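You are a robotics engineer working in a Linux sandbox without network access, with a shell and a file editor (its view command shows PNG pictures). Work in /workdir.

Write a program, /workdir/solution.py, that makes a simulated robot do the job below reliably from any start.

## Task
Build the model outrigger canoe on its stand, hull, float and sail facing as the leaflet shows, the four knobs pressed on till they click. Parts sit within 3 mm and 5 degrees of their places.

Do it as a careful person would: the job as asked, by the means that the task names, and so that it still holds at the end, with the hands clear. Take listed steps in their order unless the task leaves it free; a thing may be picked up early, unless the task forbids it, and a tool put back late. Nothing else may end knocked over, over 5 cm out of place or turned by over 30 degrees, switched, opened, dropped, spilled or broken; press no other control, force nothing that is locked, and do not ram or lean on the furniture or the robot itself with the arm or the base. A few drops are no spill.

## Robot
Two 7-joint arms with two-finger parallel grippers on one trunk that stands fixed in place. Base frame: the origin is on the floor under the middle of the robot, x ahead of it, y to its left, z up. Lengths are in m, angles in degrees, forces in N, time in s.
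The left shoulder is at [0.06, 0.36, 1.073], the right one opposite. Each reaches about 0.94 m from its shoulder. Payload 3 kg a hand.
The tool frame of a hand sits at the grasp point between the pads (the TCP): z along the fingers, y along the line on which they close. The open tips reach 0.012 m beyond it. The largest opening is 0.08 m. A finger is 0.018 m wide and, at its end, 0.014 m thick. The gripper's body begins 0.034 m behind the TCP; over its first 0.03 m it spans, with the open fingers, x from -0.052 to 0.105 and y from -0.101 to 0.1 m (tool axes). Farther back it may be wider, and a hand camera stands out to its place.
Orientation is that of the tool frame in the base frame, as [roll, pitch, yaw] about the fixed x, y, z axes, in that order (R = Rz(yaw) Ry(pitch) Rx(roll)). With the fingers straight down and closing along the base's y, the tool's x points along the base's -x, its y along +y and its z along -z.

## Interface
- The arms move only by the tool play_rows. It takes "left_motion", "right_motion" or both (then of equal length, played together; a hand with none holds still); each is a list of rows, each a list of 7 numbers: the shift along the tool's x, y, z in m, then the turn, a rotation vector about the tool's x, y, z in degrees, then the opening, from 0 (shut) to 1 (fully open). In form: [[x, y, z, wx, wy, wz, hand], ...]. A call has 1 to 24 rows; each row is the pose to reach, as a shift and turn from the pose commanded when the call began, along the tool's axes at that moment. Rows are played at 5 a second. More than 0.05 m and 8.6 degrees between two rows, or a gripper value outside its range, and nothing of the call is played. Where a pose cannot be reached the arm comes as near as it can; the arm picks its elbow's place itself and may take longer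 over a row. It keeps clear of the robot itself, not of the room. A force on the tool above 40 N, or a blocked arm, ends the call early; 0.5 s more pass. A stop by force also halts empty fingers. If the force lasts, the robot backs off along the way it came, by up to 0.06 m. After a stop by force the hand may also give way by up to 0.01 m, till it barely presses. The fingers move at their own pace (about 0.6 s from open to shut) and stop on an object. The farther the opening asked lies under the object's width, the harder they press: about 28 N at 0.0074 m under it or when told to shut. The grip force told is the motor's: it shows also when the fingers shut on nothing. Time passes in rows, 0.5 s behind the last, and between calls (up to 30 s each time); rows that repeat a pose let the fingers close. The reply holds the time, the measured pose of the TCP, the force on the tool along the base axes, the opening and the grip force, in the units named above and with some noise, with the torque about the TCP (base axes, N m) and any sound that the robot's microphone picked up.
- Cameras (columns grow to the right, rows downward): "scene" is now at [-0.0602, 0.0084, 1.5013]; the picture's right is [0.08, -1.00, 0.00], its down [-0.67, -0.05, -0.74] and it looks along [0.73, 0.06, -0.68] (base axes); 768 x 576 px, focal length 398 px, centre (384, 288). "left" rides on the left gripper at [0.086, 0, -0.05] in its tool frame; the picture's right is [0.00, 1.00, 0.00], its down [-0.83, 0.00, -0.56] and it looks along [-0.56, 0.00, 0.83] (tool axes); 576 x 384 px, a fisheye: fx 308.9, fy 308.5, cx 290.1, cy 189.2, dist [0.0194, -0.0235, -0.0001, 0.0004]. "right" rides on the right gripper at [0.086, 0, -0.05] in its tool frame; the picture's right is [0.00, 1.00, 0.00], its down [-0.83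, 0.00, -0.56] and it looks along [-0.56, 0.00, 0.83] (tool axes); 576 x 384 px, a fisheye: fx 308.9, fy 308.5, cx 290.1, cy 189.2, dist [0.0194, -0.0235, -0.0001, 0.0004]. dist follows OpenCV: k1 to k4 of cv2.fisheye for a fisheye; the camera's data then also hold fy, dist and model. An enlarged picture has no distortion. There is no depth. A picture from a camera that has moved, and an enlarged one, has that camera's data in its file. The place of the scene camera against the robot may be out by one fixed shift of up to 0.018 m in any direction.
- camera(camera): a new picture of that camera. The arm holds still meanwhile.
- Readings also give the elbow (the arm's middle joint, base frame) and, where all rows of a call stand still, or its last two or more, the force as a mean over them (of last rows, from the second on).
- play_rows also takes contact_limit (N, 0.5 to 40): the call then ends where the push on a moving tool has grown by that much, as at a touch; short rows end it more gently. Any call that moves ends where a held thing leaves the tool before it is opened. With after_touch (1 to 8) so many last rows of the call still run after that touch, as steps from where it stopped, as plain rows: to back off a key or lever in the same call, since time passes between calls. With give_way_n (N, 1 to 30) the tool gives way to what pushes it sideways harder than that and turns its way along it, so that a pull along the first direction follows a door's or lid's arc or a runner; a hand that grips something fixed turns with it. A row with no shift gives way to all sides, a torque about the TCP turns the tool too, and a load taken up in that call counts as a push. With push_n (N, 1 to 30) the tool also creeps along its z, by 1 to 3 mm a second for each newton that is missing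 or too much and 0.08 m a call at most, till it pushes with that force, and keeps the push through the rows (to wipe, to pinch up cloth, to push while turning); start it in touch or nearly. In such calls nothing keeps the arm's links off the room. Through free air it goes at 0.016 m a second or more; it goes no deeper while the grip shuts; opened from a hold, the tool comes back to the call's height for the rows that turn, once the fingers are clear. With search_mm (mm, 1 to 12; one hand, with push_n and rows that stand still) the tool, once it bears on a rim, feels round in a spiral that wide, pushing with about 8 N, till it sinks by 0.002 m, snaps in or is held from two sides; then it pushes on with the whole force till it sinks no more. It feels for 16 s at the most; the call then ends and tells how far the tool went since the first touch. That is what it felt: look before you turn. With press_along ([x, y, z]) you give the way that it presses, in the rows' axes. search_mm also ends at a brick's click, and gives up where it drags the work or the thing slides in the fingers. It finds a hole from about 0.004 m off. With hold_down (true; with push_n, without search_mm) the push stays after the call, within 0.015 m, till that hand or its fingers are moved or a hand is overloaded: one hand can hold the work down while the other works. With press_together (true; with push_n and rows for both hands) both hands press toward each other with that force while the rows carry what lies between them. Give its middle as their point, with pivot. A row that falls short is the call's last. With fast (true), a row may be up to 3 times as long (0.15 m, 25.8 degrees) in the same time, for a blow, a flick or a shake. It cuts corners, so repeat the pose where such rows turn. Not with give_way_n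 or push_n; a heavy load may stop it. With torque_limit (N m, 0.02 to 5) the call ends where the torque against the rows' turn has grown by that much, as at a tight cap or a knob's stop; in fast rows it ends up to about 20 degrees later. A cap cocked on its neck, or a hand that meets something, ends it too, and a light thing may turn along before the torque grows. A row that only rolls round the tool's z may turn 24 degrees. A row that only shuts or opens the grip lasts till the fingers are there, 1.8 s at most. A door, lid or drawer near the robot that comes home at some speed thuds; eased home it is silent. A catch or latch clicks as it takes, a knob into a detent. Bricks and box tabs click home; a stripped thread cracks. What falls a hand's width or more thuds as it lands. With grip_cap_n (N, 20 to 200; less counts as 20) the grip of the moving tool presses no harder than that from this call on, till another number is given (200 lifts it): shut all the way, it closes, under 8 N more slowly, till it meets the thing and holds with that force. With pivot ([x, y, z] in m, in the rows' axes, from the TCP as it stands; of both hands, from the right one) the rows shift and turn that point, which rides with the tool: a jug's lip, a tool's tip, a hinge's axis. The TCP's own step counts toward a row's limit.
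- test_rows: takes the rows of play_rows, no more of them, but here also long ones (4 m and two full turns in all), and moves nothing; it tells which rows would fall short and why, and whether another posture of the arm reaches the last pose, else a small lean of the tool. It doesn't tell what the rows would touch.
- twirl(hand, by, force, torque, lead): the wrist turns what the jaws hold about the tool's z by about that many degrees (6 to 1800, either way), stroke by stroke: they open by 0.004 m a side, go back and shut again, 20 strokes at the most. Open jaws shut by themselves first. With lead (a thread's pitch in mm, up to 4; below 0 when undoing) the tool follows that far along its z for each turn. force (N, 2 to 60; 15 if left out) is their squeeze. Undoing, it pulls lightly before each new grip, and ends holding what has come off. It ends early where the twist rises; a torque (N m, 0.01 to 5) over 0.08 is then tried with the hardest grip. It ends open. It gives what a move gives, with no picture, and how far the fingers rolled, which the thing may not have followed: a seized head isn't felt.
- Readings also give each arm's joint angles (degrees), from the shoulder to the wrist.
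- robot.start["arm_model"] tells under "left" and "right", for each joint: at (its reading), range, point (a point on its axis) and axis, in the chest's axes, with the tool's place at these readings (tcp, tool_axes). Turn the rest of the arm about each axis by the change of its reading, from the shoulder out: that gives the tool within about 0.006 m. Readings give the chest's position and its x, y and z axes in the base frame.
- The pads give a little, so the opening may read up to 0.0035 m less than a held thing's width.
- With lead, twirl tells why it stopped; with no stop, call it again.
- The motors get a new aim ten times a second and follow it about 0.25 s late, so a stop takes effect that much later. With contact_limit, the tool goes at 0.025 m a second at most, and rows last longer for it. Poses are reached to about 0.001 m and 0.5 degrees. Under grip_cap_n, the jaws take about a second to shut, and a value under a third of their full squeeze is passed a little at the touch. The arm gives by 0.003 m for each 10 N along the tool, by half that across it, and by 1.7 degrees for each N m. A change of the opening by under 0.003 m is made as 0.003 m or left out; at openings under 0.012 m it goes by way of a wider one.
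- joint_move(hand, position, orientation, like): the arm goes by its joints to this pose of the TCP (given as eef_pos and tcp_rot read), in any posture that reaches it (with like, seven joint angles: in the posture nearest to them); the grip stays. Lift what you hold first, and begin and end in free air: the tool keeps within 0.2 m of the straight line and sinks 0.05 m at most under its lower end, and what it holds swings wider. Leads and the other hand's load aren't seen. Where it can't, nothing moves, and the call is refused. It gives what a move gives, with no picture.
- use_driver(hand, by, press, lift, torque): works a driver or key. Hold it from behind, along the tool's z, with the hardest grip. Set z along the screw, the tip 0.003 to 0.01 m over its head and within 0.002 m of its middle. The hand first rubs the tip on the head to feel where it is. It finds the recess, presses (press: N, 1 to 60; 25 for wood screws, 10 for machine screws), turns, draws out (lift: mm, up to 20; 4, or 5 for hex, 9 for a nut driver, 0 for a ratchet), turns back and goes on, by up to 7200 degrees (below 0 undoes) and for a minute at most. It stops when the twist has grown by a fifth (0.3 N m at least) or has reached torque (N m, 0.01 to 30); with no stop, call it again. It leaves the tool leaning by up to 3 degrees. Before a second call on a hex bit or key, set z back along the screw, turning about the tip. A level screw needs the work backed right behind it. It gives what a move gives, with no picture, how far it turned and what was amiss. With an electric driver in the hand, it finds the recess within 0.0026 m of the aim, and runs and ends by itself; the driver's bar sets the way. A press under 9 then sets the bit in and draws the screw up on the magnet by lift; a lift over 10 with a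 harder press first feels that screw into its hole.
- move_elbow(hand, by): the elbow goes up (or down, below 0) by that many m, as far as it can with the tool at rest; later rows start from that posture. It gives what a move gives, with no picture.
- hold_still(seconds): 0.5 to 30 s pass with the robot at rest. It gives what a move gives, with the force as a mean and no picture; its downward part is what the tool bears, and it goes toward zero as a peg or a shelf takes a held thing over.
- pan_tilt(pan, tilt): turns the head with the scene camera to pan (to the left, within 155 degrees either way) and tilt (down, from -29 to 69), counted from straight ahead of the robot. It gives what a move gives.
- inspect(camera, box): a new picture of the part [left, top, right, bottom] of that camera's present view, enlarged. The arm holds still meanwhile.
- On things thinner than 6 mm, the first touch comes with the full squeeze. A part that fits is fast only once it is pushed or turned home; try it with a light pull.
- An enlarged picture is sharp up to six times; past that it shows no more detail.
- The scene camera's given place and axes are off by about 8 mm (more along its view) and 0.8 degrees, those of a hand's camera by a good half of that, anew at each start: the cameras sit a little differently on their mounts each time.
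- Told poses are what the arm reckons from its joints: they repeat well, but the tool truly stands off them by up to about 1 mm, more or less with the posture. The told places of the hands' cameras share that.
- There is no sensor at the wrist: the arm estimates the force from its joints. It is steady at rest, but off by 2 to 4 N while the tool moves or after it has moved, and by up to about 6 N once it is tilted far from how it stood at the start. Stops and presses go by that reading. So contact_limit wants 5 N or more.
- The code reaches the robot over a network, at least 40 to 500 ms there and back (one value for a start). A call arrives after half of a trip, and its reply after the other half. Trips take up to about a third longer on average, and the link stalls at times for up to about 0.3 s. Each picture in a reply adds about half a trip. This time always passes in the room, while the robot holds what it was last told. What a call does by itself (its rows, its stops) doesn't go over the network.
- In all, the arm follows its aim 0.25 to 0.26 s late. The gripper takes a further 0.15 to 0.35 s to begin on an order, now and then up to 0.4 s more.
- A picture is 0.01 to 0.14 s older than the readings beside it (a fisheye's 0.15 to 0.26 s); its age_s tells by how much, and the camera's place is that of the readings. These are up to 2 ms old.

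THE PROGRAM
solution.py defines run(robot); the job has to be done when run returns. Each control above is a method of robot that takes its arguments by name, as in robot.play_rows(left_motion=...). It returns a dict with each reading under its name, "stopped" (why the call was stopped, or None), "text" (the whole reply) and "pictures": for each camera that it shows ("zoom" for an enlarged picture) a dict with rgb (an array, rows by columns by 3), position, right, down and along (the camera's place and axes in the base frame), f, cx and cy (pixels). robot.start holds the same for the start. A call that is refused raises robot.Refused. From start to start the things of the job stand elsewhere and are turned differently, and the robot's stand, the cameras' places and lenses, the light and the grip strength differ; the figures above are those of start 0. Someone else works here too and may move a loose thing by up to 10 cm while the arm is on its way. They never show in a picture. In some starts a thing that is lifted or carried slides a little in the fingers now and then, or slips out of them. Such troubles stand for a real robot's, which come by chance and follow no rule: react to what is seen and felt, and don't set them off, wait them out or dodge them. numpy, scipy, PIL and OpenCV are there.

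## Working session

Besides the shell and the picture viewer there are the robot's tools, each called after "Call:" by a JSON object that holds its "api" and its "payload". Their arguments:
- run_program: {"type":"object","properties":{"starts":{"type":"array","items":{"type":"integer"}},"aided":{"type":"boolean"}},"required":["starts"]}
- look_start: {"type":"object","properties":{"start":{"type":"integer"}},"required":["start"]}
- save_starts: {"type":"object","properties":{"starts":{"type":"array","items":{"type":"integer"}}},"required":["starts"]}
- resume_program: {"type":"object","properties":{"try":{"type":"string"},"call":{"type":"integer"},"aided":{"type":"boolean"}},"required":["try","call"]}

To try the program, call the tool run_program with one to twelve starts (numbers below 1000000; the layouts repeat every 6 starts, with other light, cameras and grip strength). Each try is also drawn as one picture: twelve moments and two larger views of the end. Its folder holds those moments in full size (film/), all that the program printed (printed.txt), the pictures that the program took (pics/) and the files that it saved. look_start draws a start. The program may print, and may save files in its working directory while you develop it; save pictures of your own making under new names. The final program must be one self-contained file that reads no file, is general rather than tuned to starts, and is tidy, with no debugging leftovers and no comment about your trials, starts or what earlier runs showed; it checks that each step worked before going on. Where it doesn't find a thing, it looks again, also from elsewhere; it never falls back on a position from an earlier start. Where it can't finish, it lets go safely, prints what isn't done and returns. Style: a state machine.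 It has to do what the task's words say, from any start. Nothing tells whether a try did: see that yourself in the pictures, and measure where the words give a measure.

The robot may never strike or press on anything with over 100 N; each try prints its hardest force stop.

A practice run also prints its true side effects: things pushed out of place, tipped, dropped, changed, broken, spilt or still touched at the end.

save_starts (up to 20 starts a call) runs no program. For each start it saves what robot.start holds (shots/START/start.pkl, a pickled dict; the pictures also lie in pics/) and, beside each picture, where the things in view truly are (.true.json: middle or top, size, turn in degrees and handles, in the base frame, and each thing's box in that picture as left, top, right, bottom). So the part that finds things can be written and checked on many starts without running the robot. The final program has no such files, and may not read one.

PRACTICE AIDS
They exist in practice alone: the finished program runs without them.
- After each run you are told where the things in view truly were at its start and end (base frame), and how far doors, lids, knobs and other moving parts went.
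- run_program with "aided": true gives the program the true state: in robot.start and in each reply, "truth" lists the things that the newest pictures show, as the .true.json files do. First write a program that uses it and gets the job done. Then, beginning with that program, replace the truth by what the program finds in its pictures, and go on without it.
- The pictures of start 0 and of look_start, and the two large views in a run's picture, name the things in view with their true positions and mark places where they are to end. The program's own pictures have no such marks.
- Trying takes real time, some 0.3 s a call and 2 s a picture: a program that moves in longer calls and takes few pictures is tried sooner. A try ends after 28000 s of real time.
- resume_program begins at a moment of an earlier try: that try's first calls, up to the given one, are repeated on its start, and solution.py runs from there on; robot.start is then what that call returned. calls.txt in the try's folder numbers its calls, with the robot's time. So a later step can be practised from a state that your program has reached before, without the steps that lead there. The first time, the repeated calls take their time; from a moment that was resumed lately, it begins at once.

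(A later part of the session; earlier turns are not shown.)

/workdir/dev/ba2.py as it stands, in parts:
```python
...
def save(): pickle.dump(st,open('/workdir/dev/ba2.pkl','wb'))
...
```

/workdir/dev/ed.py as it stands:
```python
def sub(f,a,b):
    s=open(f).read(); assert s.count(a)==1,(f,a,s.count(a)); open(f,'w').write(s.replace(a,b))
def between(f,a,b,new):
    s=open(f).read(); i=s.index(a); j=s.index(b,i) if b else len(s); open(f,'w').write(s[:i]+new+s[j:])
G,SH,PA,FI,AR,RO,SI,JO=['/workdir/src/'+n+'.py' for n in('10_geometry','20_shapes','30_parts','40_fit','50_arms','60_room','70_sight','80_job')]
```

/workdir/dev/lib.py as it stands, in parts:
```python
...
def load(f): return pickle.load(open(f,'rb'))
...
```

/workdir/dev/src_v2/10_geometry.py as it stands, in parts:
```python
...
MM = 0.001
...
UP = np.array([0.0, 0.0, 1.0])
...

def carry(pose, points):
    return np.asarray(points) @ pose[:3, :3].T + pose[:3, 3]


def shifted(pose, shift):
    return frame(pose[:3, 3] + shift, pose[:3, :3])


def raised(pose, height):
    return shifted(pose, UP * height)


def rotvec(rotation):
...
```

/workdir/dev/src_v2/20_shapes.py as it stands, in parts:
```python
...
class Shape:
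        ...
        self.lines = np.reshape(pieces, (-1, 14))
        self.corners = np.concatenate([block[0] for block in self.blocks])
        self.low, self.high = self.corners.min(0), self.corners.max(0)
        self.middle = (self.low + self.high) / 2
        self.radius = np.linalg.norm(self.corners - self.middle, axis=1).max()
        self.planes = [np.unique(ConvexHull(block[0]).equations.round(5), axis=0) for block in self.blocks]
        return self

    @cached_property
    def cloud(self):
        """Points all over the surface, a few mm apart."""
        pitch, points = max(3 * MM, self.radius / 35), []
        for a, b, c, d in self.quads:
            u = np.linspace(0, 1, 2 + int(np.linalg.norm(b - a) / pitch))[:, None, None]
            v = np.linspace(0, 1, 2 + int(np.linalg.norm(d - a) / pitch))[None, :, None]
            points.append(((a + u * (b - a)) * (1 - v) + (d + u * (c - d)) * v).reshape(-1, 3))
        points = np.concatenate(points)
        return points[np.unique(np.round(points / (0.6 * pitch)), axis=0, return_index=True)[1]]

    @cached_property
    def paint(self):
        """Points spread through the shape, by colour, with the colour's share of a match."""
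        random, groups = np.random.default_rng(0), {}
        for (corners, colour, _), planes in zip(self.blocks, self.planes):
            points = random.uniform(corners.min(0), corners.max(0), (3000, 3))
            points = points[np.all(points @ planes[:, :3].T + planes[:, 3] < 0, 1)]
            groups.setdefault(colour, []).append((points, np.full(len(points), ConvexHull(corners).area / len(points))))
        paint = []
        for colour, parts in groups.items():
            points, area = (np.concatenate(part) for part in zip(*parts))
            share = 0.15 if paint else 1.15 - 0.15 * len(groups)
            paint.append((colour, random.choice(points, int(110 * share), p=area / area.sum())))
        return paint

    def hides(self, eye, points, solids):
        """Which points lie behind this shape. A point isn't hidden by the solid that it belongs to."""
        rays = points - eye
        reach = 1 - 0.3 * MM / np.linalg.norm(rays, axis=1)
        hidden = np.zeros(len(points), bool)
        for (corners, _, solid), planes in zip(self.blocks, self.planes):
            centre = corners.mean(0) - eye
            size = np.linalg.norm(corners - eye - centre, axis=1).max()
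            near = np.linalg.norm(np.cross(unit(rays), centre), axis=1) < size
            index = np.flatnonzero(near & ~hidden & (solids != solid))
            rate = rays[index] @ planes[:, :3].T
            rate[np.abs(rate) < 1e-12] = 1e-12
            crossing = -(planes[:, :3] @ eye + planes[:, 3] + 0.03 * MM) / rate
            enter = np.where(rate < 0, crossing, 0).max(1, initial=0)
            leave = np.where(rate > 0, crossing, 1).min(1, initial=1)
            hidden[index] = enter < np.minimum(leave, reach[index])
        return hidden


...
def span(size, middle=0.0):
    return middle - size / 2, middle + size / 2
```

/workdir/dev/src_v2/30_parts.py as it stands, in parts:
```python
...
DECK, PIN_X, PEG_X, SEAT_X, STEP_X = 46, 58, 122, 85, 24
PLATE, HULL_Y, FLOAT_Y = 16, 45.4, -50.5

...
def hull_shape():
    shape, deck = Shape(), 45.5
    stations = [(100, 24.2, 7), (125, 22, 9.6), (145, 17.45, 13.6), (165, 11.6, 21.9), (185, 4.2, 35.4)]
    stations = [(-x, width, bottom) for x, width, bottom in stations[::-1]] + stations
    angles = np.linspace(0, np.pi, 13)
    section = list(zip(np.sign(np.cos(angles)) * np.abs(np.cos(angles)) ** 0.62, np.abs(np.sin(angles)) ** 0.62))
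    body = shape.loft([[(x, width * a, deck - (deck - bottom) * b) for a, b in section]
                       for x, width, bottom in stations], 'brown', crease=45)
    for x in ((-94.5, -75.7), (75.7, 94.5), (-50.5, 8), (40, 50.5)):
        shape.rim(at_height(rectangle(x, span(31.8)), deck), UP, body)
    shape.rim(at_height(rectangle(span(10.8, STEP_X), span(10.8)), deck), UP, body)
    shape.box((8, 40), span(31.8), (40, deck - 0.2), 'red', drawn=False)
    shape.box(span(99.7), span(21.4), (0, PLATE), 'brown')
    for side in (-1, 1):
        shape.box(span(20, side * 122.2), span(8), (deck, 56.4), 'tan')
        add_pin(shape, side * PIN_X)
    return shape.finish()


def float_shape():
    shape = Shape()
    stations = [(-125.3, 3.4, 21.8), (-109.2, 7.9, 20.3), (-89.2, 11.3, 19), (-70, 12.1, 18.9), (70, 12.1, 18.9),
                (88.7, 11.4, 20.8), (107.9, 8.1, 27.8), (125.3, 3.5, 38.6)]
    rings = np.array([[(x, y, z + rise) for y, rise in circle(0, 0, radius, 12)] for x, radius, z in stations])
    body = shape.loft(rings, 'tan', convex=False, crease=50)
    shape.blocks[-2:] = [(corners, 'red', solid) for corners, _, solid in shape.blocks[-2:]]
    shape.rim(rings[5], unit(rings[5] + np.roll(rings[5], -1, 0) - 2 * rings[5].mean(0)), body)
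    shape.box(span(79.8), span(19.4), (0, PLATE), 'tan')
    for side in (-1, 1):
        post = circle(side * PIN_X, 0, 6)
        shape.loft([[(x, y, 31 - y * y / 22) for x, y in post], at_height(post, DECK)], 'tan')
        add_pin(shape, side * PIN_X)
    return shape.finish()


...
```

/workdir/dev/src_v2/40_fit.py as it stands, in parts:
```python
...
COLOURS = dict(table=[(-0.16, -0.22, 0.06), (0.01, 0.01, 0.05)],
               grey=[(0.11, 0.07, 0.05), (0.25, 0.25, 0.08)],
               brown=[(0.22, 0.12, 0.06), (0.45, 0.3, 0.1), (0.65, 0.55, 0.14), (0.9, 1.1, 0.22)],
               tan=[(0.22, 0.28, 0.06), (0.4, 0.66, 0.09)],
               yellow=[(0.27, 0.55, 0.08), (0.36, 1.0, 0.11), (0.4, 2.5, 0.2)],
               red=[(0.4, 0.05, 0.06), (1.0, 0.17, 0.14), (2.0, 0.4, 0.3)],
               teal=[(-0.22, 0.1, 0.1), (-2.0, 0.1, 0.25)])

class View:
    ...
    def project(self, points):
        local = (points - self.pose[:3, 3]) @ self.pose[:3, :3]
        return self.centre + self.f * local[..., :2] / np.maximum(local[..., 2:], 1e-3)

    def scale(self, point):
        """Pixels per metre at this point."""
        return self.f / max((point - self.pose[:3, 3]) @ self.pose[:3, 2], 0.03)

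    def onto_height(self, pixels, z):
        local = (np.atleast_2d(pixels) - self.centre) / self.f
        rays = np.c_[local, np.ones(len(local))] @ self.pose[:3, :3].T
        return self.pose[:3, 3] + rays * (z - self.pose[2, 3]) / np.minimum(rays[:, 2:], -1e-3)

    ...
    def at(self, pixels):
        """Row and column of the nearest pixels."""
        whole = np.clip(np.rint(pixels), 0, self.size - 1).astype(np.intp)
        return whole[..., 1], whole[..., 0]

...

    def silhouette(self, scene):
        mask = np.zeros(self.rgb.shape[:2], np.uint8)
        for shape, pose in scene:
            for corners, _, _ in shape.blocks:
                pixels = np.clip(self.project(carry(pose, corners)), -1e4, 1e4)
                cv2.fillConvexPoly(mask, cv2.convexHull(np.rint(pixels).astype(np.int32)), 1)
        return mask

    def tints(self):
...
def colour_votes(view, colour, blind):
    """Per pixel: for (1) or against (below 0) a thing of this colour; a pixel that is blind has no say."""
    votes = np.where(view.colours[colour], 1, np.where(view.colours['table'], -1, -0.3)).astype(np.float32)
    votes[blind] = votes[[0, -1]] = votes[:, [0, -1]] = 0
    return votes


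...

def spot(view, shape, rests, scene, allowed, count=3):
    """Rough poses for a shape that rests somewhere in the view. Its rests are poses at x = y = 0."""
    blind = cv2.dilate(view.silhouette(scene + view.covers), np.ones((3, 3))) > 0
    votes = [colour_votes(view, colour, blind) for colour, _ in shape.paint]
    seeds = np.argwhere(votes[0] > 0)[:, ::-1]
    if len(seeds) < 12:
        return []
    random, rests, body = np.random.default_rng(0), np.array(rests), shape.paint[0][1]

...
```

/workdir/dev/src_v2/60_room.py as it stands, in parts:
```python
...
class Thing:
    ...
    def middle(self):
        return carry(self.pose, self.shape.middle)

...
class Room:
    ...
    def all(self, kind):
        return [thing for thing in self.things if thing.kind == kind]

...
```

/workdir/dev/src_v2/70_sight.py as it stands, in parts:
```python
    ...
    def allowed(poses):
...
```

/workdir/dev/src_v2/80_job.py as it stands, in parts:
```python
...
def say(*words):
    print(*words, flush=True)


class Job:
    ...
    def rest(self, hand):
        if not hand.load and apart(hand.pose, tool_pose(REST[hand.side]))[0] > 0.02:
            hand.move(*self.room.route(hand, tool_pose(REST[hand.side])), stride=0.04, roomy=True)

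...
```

View /workdir/pics/m.png

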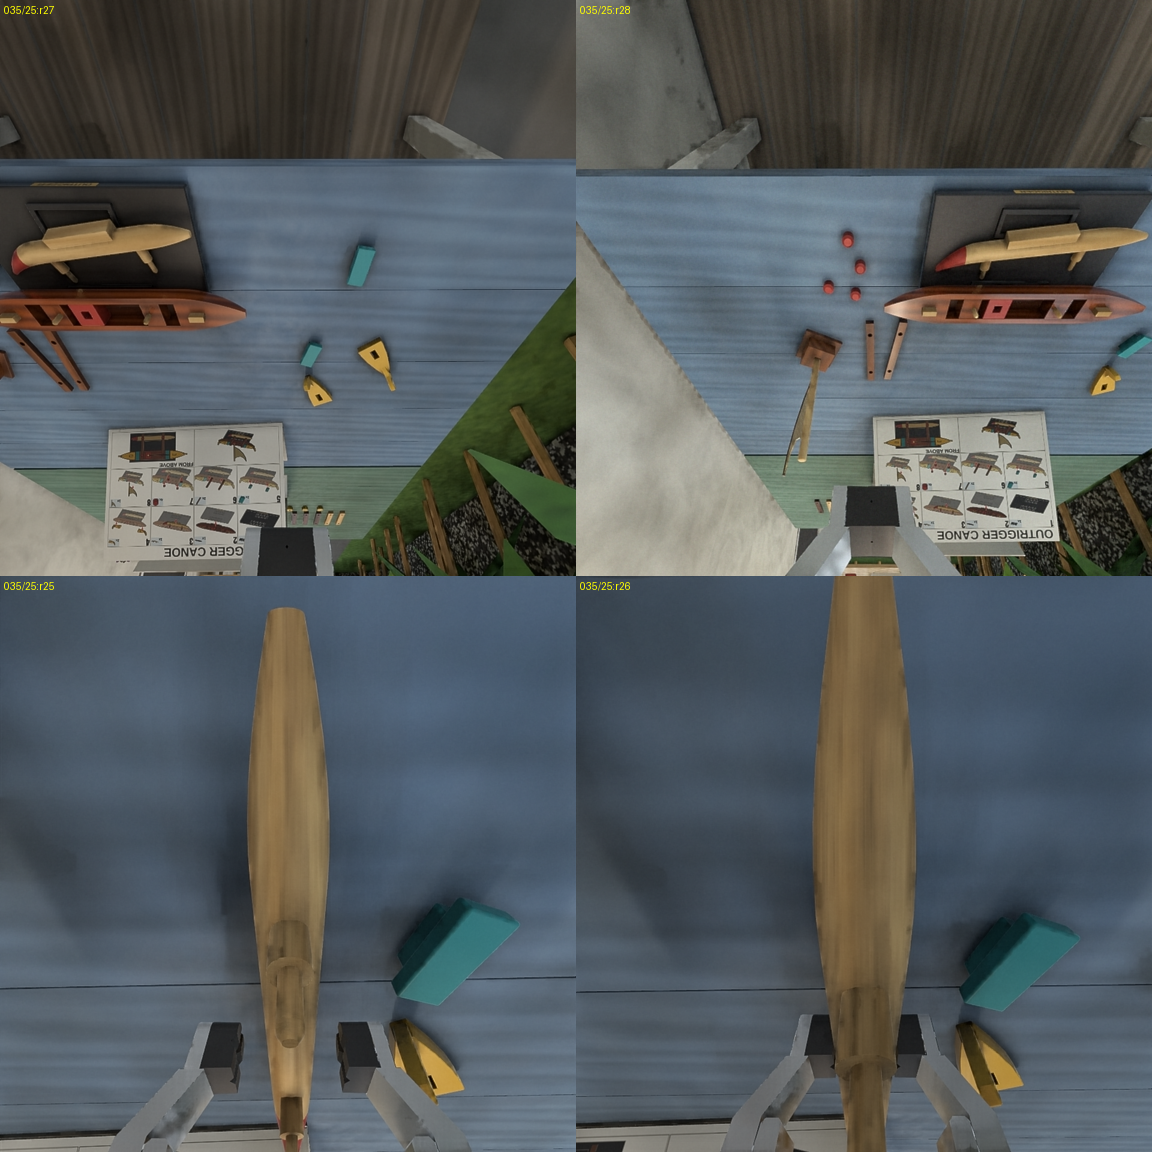

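```bash
cd /workdir; grep -H "SAY Trouble" runs/0[23]*/log.txt | sed 's/runs.//; s/.log.txt:SAY Trouble//' | sort | uniq -c | head -60; python3 -c "import mujoco" 2>&1 | tail -1; python3 - <<'E'
import pickle,numpy as np
s=pickle.load(open('/workdir/shots/1002/start.pkl','rb')); print(s['arm_model']['right']['range'])
E
```

```text
      1 029_start12: the float left the left hand
      1 029_start12: the left arm was stopped: stopped in row 8 (left hand): the force on the tool passed its limit at 57 N (the readings are from after the stop) (hand on the other arm); the commanded pose is now the measured one
      2 029_start12: the left arm was stopped: stopped in row 8 (right hand): the force on the tool passed its limit at 40 N (the readings are from after the stop) (hand on the other arm); the commanded pose is now the measured one
      1 029_start12: the left arm was stopped: stopped in row 8 (right hand): the force on the tool passed its limit at 43 N (the readings are from after the stop) (hand on the other arm); the commanded pose is now the measured one
      1 029_start12: the left arm was stopped: stopped in row 8 (right hand): the force on the tool passed its limit at 54 N (the readings are from after the stop) (hand on the other arm); the commanded pose is now the measured one
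      1 029_start12: the left arm was stopped: stopped in row 8 (right hand): the force on the tool passed its limit at 56 N (the readings are from after the stop) (hand on the other arm); the commanded pose is now the measured one
      1 029_start12: the left arm was stopped: stopped in row 8 (right hand): the force on the tool passed its limit at 58 N (the readings are from after the stop) (hand on the other arm); the commanded pose is now the measured one
      1 029_start13: the stand is not where it was
      7 029_start13: there is no free way for the right hand
      1 029_start14: the right arm was stopped: stopped in row 16 (right hand): the arm was blocked (forearm on something outside); the commanded pose is now the measured one
      1 029_start14: the right arm was stopped: stopped in row 5 (right hand): the arm was blocked; the commanded pose is now the measured one
      8 029_start14: the seat is not where it was
      1 029_start15: the right arm was stopped: stopped in row 8 (right hand): the arm was blocked (forearm on something outside); the commanded pose is now the measured one
      7 029_start15: the seat is not where it was
      8 029_start16: the seat is not where it was
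      8 029_start17: the seat is not where it was
      1 032_start18: the foot of the mast is not seen
      1 032_start18: the sail left the right hand
      1 032_start19: the foot of the mast is not seen
      1 032_start19: the sail is not where it was
      1 032_start19: the stern boom does not go in
      2 032_start20: there is no free way for the right hand
      1 032_start21: no grip on the knob holds up at a closer look
      1 032_start21: no grip serves the bow knob of the float
      1 032_start21: the knob is not where it was
      2 032_start22: the float is not seen in the fingers
      1 032_start23: the foot of the mast is not seen
      1 032_start23: the sail is not where it was
      2 035_start25: no float is in sight
      1 035_start25: the float left the left hand
      1 035_start25: the knob left the right hand
      3 035_start26: the fingers shut on 20 mm, not on the float
      3 035_start27: the seat is not where it was
[[-164.0, 164.0], [-99.0, 99.0], [-164.0, 164.0], [6.0, 174.0], [-164.0, 164.0], [-33.0, 179.0], [-209.0, 119.0]]
```

```bash
cd /workdir; grep -n -E "SAY|^== (pick|survey|recover|choose)" runs/032_start21/log.txt | tail -22; grep -A18 "^== survey" runs/032_start21/log.txt | grep -E "^    " | head -50; grep -n -B6 "no grip on the knob" runs/032_start21/log.txt | cut -c1-160; grep -n -B6 "knob is not where" runs/032_start21/log.txt | cut -c1-160
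```

```text
344:== pick stern seat (call 212, 54s cpu)
401:== choose stern seat (call 248, 60s cpu)
402:== pick bow boom (call 248, 60s cpu)
449:== choose bow boom (call 275, 67s cpu)
450:== pick stern boom (call 275, 67s cpu)
493:== choose stern boom (call 298, 72s cpu)
494:== pick bow knob of the hull (call 298, 77s cpu)
549:== choose bow knob of the hull (call 334, 82s cpu)
550:== pick stern knob of the hull (call 334, 86s cpu)
555:SAY Trouble: the knob is not where it was
556:== recover stern knob of the hull (call 337, 88s cpu)
558:== survey stern knob of the hull (call 338, 88s cpu)
601:== choose stern knob of the hull (call 363, 95s cpu)
602:== pick stern knob of the hull (call 363, 102s cpu)
664:== choose stern knob of the hull (call 406, 109s cpu)
665:SAY Trouble: no grip serves the bow knob of the float
666:== recover bow knob of the float (call 406, 120s cpu)
668:== survey bow knob of the float (call 407, 120s cpu)
699:== choose bow knob of the float (call 420, 125s cpu)
700:== pick bow knob of the float (call 420, 130s cpu)
705:SAY Trouble: no grip on the knob holds up at a closer look
707:SAY Not done: bow knob of the float, stern knob of the float, sail
    stand [806.  98. 751.] -97 0 None
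    hull [662.  77. 772.] -91 0 None
    leaflet [1092.   68.  873.] -92 0 None
    holder [ 837. -227.  756.] -118 0 None
    sail [ 890. -256.  858.] 152 2 None
    leaflet [1092.   68.  873.] -92 0 None
    stand [625.  74. 751.] -90 0 None
    hull [669.  73. 788.] -91 0 hull
    float [574.  73. 788.] -90 1 float
    cover [670. 221. 825.] 89 0 stern cover
699-== choose bow knob of the float (call 420, 125s cpu)
700-== pick bow knob of the float (call 420, 130s cpu)
701-c421 659.6 play_rows r 6  [ 640.8 -151.5  951.2] yaw -12 F [-0.1 -1.2 -1.8] w 28.0 g 0 j3 5 j7 28 ey -0.30 
702-c422 661.2 play_rows r 5  [ 678.2 -148.9  801.2] yaw -16 F [ 0.9 -0.5  0.3] w 28.0 g 0 j3 4 j7 26 ey -0.29 
703-c423 view 105 right f=425
704-   fit knob q 0.96 c 0.99 n 52 d [-1.63  0.13  0.   -0.    0.    1.21] sd 0.07 at [ 673.6 -148.1  740. ] 75.2 [0. 0.]
705:SAY Trouble: no grip on the knob holds up at a closer look
549-== choose bow knob of the hull (call 334, 82s cpu)
550-== pick stern knob of the hull (call 334, 86s cpu)
551-c335 506.3 play_rows r 6  [ 580.1 -169.8  888.6] yaw 6 F [ 0.6  0.8 -1.3] w 28.0 g 0 j3 4 j7 16 ey -0.31 
552-c336 508.2 play_rows r 3  [ 580.  -170.2  798.1] yaw 5 F [ 0.  -1.  -1.7] w 28.0 g 0 j3 3 j7 17 ey -0.29 
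553-c337 view 90 right f=396
554-   fit knob q 0.16 c -0.65 n 54 d [ 1.59 -6.04 -0.    0.    0.    0.05] sd 0.12 at [ 580.9 -176.3  740. ] 65.4 [ 0. -0.]
555:SAY Trouble: the knob is not where it was
```

```bash
cd /workdir; sed -n 575,600p runs/032_start21/log.txt | grep "^    "; python3 - <<'E'
from PIL import Image
import glob
fs=['v090','v093','v094','v105']
W=Image.new('RGB',(1152,1152))
for k,f in enumerate(fs): W.paste(Image.open(f'/workdir/runs/032_start21/{f}.jpg').resize((576,576)),(k%2*576,k//2*576))
W.save('/workdir/pics/m.png')
E
```

```text
    leaflet [1092.   68.  873.] -92 0 None
    stand [625.  74. 751.] -90 0 None
    hull [669.  73. 788.] -90 0 hull
    float [574.  73. 788.] -90 1 float
    cover [670. 221. 825.] 90 0 stern cover
    cover [668. -75. 825.] -90 0 bow cover
    seat [670. 158. 801.] -90 0 stern seat
    seat [669. -12. 801.] -90 0 bow seat
    boom [621. 131. 807.] 0 0 stern boom
    boom [621.  15. 807.] 0 1 bow boom
    knob [669.  15. 819.] 150 0 bow knob of the hull
    holder [ 837. -227.  756.] 152 0 None
    sail [ 891. -256.  858.] 152 2 None
    knob [597. -83. 747.] 92 0 None
    knob [ 676. -148.  747.] 83 0 None
    knob [723. -78. 747.] 48 0 None
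    table 0.74 0.5246120203146838 -0.5334832354921761 0.6921835321878087
```

View /workdir/pics/m.png

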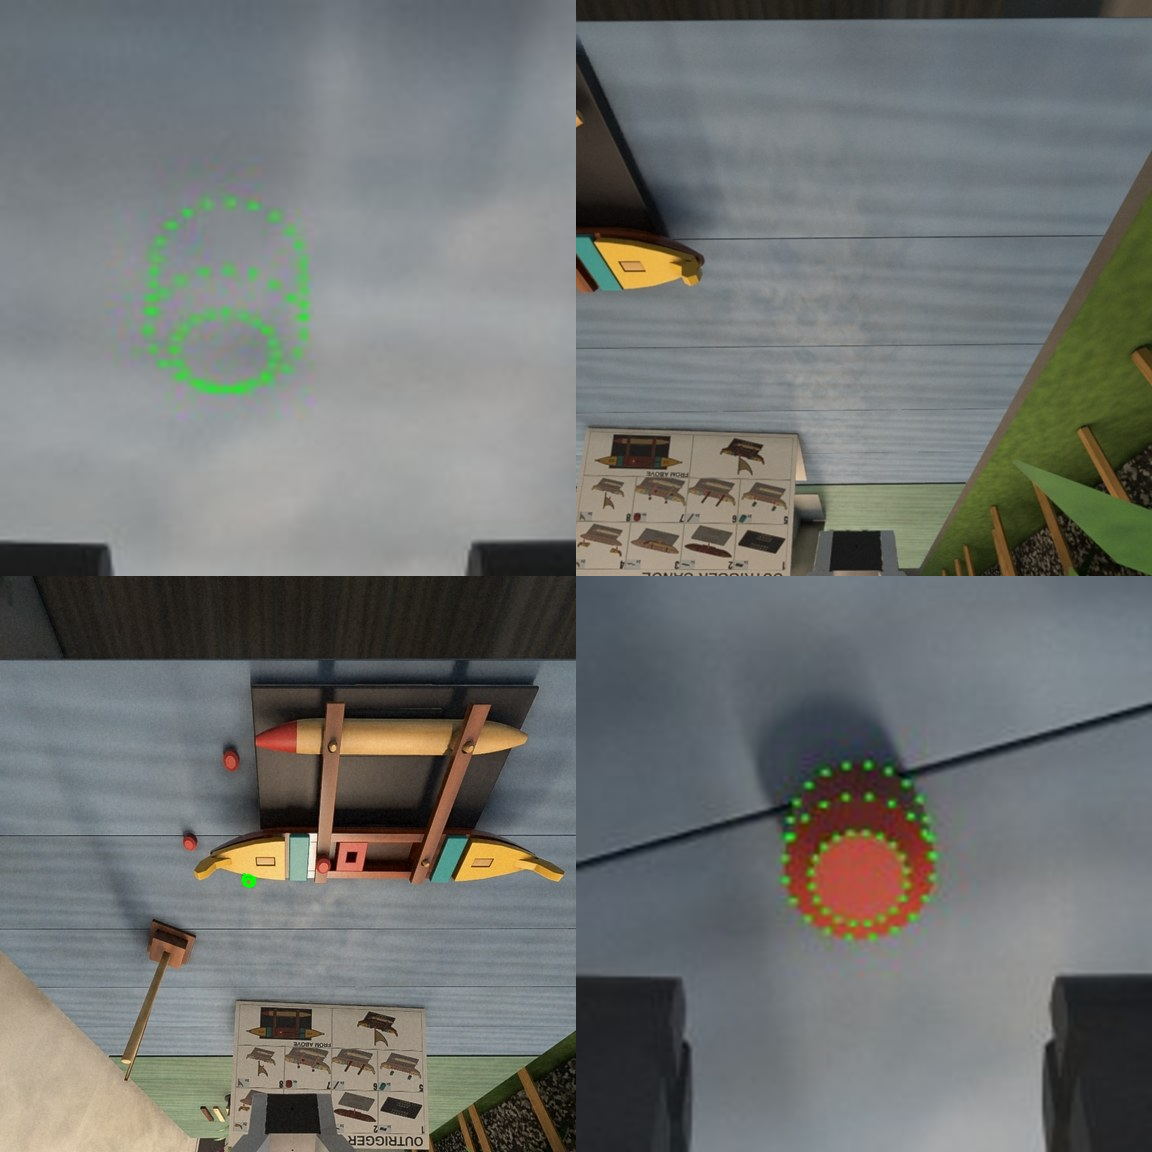

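```bash
cd /workdir; grep -h "heard: snap" runs/03*/log.txt | sed 's/.*F \[//; s/\].*//' | awk '{print $3}' | sort -n | tr '\n' ' '; echo; grep -h "heard" runs/03*/log.txt | sed 's/.*heard/heard/' | sort | uniq -c; grep -B12 "not where" runs/035_start27/log.txt | grep -E "fit|==" | cut -c1-150 | head; grep -A22 "== return_stand" runs/035_start24/log.txt | cut -c1-150
```

```text
11.2 11.4 12. 12. 12.5 12.7 12.8 13.1 13.9 13.9 14.6 15.2 15.2 15.3 15.4 15.6 15.9 15.9 18.3 18.4 20. 20.6 20.7 20.8 22.3 23.8 
     26 heard: snap
      1 heard: thud, thud
      1 heard: thud, thud, thud
   fit hull q 0.82 p 0.79 c 0.76 n 205 d [ 0.26 -0.44  0.06 -0.03  0.   -0.21] at [669.2  74.2 756.1] -90.3 [0. 0.]
   fit seat q 0.90 p 0.85 c 0.79 n 162 d [ 0.21 -0.05  1.69 -0.88 -0.5   0.45] at [669.1 -10.8 793.3] -89.8 [-0.5  0.9]
== choose bow seat (call 183, 56s cpu)
== pick stern seat (call 183, 56s cpu)
   fit seat q 0.78 p 0.76 c 0.52 n 184 d [-0.35 -2.05  0.04  0.   -0.   -0.74] at [615.6 334.6 740. ] 99.5 [-0. -0.]
   fit seat q 0.83 p 0.80 c -0.00 n 186 d [-1.1   3.24 -0.05  0.    0.    0.2 ] at [614.5 337.8 740. ] 99.7 [ 0. -0.]
== pick stern seat (call 214, 67s cpu)
   fit seat q 0.77 p 0.76 c 0.55 n 184 d [-0.72 -1.08  0.04  0.   -0.   -0.28] at [615.3 335.4 740. ] -80.6 [-0. -0.]
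   fit seat q 0.90 p 0.91 c -0.00 n 184 d [-0.14  1.36  0.    0.   -0.    0.18] at [615.2 336.8 740. ] -80.5 [-0. -0.]
== choose stern seat (call 248, 78s cpu)
== return_stand  (call 454, 112s cpu)
c455 693.5 play_rows r 6  [ 595.5  -72.3 1043. ] yaw 85 F [ 0.7 -0.8  0. ] w 32.9 g 0 j3 3 j7 -56 ey -0.29 
c456 695.5 play_rows r 6  [ 508.  -216.7 1046.9] yaw 43 F [1.3 0.2 0.3] w 32.9 g 0 j3 -2 j7 -24 ey -0.36 
c457 697.4 play_rows r 6  [ 420.3 -359.6 1050.4] yaw -0 F [ 0.6  0.  -0.2] w 32.9 g 0 j3 -7 j7 4 ey -0.38 
c458 699.9 play_rows l 6  [ 458.4  450.5 1018.2] yaw -37 F [-2.   2.   1.5] w 80.0 g 0 j3 -6 j7 -43 ey 0.37 
c459 701.8 play_rows l 6  [466.7 350.4 989. ] yaw -75 F [0.3 2.7 1.5] w 80.0 g 0 j3 0 j7 -60 ey 0.36 
c460 703.6 play_rows l 6  [475.5 251.2 956.4] yaw -112 F [-1.3  2.1  2.5] w 80.0 g 0 j3 7 j7 -73 ey 0.34 
c461 705.6 play_rows l 6  [483.3 152.8 926.7] yaw -149 F [-0.4  0.   0.6] w 80.0 g 0 j3 12 j7 -81 ey 0.32 
c462 707.5 play_rows l 6  [491.5  70.1 870.4] yaw 180 F [-2.5  1.9  2.8] w 80.0 g 0 j3 12 j7 -70 ey 0.29 
c463 708.6 play_rows l 2  [490.8  69.8 809.5] yaw 180 F [-1.9  1.3  1.8] w 80.0 g 0 j3 10 j7 -55 ey 0.28 
c464 710.4 play_rows l 6  [519.7  69.  758.7] yaw 180 F [-0.7  2.2  1.2] w 80.0 g 0 j3 10 j7 -49 ey 0.27 
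c465 711.9 play_rows l 4  [530.9  69.6 758.1] yaw 180 F [-2.2  1.8  1. ] w 80.0 g 0 j3 9 j7 -53 ey 0.27 
c466 716.5 play_rows l 20  [628.1  83.6 758.1] yaw 178 F [-5.7  2.3  1.3] w 80.0 g 0 j3 6 j7 -72 ey 0.28 
c467 720.4 play_rows l 16  [707.2  95.5 757.9] yaw 177 F [-6.5  1.6  1.2] w 80.0 g 0 j3 10 j7 -93 ey 0.30 
c468 724.7 play_rows l 18  [607.5  95.3 876.9] yaw 177 F [-1.8  1.4  0.1] w 80.0 g 0 j3 13 j7 -92 ey 0.31 
c469 view 112 left f=368
   fit stand q 0.67 p 0.71 c 0.52 n 295 d [  0.19 -25.99  -0.02  -0.     0.01  -0.82] at [801.2  65.  740. ] -93.6 [0. 0.]
== finish  (call 469, 114s cpu)
c470 728.2 play_rows l 6  [579.5 173.4 923.1] yaw -151 F [-0.6 -0.5  1.1] w 80.0 g 0 j3 16 j7 -88 ey 0.33 
c471 729.5 joint_move l   [579.4 173.  923.1] yaw -151 F [-1.4  0.9  0.5] w 80.0 g 0 j3 4 j7 -90 ey 0.32 
c472 731.4 play_rows l 6  [546.5 268.  955.1] yaw -113 F [ 0.  -0.7  0.4] w 80.0 g 0 j3 2 j7 -78 ey 0.34 
c473 733.3 play_rows l 6  [516.  361.9 986.3] yaw -76 F [-1.4 -1.6  0.6] w 80.0 g 0 j3 -4 j7 -62 ey 0.36 
c474 735.2 play_rows l 6  [ 483.8  455.7 1018.4] yaw -38 F [-1.5 -0.5 -1.1] w 80.0 g 0 j3 -13 j7 -43 ey 0.38 
```

```bash
cd /workdir; cat > /tmp/e1.py <<'E'
exec(open('/workdir/dev/ed.py').read())
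# ---- parts
sub(PA,"PLATE, HULL_Y, FLOAT_Y = 16, 45.4, -50.5","PLATE, KEEL, CRADLE, HULL_Y, FLOAT_Y = 16, 16, 17, 45.4, -50.5")
sub(PA,"span(21.4), (0, PLATE), 'brown')","span(21.4), (0, KEEL), 'brown')")
sub(PA,"span(19.4), (0, PLATE), 'tan')","span(19.4), (0, KEEL), 'tan')")
# ---- shapes
between(SH,"    @cached_property\n    def paint(self):","    def hides(",'''    @cached_property
    def paint(self):
        """Points spread through the shape, by colour; the main colour comes first."""
        random, groups = np.random.default_rng(0), {}
        for (corners, colour, _), planes in zip(self.blocks, self.planes):
            points = random.uniform(corners.min(0), corners.max(0), (3000, 3))
            points = points[np.all(points @ planes[:, :3].T + planes[:, 3] < 0, 1)]
            groups.setdefault(colour, []).append((points, np.full(len(points), ConvexHull(corners).area / len(points))))
        paint = []
        for colour, parts in groups.items():
            points, area = (np.concatenate(part) for part in zip(*parts))
            share = 0.15 if paint else 1.15 - 0.15 * len(groups)
            paint.append((colour, random.choice(points, int(110 * share), p=area / area.sum())))
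        return paint

    @cached_property
    def extremes(self):
        """The corners on which the shape can rest."""
        return self.corners[ConvexHull(self.corners).vertices]

''')
sub(G,'''def carry(pose, points):
    return np.asarray(points) @ pose[:3, :3].T + pose[:3, 3]
''','''def carry(pose, points):
    return np.asarray(points) @ pose[:3, :3].T + pose[:3, 3]


def carry_each(poses, points):
    return points @ poses[:, :3, :3].transpose(0, 2, 1) + poses[:, None, :3, 3]


def lowest(poses, points):
    """Per pose: the height of the lowest of the points."""
    return (poses[:, 2, :3] @ points.T).min(1) + poses[:, 2, 3]
''')
# ---- fit
sub(FI,"teal=[(-0.22, 0.1, 0.1), (-2.0, 0.1, 0.25)])","""teal=[(-0.22, 0.1, 0.1), (-0.7, 0.03, 0.2), (-2.0, 0.05, 0.3)])
ALIKE = dict(tan=('tan', 'brown', 'yellow'), brown=('brown', 'tan', 'red'), yellow=('yellow', 'tan'), red=('red',),
             teal=('teal',))""")
sub(FI,'''    def silhouette(self, scene):
        mask = np.zeros(self.rgb.shape[:2], np.uint8)
        for shape, pose in scene:
            for corners, _, _ in shape.blocks:
                pixels = np.clip(self.project(carry(pose, corners)), -1e4, 1e4)
                cv2.fillConvexPoly(mask, cv2.convexHull(np.rint(pixels).astype(np.int32)), 1)
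        return mask
''','''    def silhouette(self, scene, colours=COLOURS):
        mask = np.zeros(self.rgb.shape[:2], np.uint8)
        for shape, pose in scene:
            for corners in (corners for corners, colour, _ in shape.blocks if colour in colours):
                pixels = np.clip(self.project(carry(pose, corners)), -1e4, 1e4)
                cv2.fillConvexPoly(mask, cv2.convexHull(np.rint(pixels).astype(np.int32)), 1)
        return mask
''')
between(FI,"def spot(view",None,'''class Poll:
    """What the colours in some views say on the pose of a shape. Known things of a like colour have no say."""

    def __init__(self, views, shape, scene, region, tumbled):
        self.views, self.shape, self.region, self.tumbled = views, shape, region, tumbled
        self.votes = [[self._votes(view, colour, scene) for colour, _ in shape.paint] for view in views]
        self.body, self.random = shape.paint[0][1], np.random.default_rng(0)

    def _votes(self, view, colour, scene):
        known = view.silhouette(scene, ALIKE[colour] if self.tumbled else COLOURS) | view.silhouette(view.covers)
        fringe = 3 + 2 * int(1.5 * MM * view.scale(self.region.middle))
        return colour_votes(view, colour, cv2.dilate(known, np.ones((fringe, fringe))) > 0)

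    def scores(self, poses):
        """The mean vote on each pose."""
        votes = [vote[view.at(view.project(carry_each(poses, points)))]
                 for view, votes in zip(self.views, self.votes) for (_, points), vote in zip(self.shape.paint, votes)]
        return np.concatenate(votes, 1).mean(1)

    def shaken(self, poses, size):
        """The poses moved at random, so that their points move by about this size."""
        centre, variance = self.body.mean(0), self.body.var(0)
        free = np.array([[1, 1, self.tumbled], [self.tumbled, self.tumbled, 1]])
        shifts, turns = self.random.normal(size=(2, len(poses), 3))
        turns *= np.minimum(size / np.sqrt(variance.sum() - variance), 0.35)
        turns = Rotation.from_rotvec(np.einsum('nij,nj->ni', poses[:, :3, :3], turns) * free[1]).as_matrix()
        shaken = poses.copy()
        shaken[:, :3, :3] = turns @ poses[:, :3, :3]
        shaken[:, :3, 3] += size * shifts * free[0] + (poses - shaken)[:, :3, :3] @ centre
        return shaken

    def trials(self, rest, count):
        """Poses in this rest that put some point of the shape on a pixel of its colour."""
        random, level, batches = self.random, self.region.middle[2], [np.zeros((0, 4, 4))]
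        for view, votes in zip(self.views, self.votes):
            seeds = np.argwhere(votes[0] > 0)[:, ::-1]
            seeds = seeds[self.region.holds(view.onto_height(seeds, level), 0.05 + self.shape.radius * self.tumbled)]
            if len(seeds) < 12:
                continue
            poses = np.tile(rest, (count // len(self.views), 1, 1))
            poses[:, :3] = Rotation.from_rotvec(np.outer(random.uniform(-4, 4, len(poses)), UP)).as_matrix() @ rest[:3]
            poses = self.shaken(poses, 6 * MM * self.tumbled)
            rise = 0.065 * self.tumbled * random.random(len(poses)) ** 3
            poses[:, 2, 3] += level + rise - lowest(poses, self.shape.extremes)
            points = np.einsum('nij,nj->ni', poses[:, :3, :3], random.choice(self.body, len(poses))) + poses[:, :3, 3]
            poses[:, :2, 3] += (view.onto_height(random.choice(seeds, len(poses)), points[:, 2:]) - points)[:, :2]
            batches.append(poses)
        return np.concatenate(batches)

    def spot(self, rest, allowed, finest, count=3):
        """The best few (score, pose) near this rest, by ever finer random trials."""
        poses, radius = self.trials(rest, 11000), self.shape.radius
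        for size in [*np.geomspace(0.12 * radius, finest, 9 if self.tumbled else 3), 0]:
            poses = poses[allowed(poses)]
            scores, best = self.scores(poses), []
            marks, left = carry_each(poses, self.body[:8]).reshape(-1, 24), scores.copy()
            while len(best) < (count if not size else 8 if self.tumbled else 24) and left.max(initial=0) > 0:
                best.append(left.argmax())
                left[np.abs(marks - marks[best[-1]]).mean(1) < 0.08 * radius] = 0
            if not size or not best:
                return list(zip(scores[best], poses[best]))
            poses = np.r_[poses[best], self.shaken(np.repeat(poses[best], 2400 // len(best), 0), size)]


''')
E
python3 /tmp/e1.py
```

```text
(no output)
```

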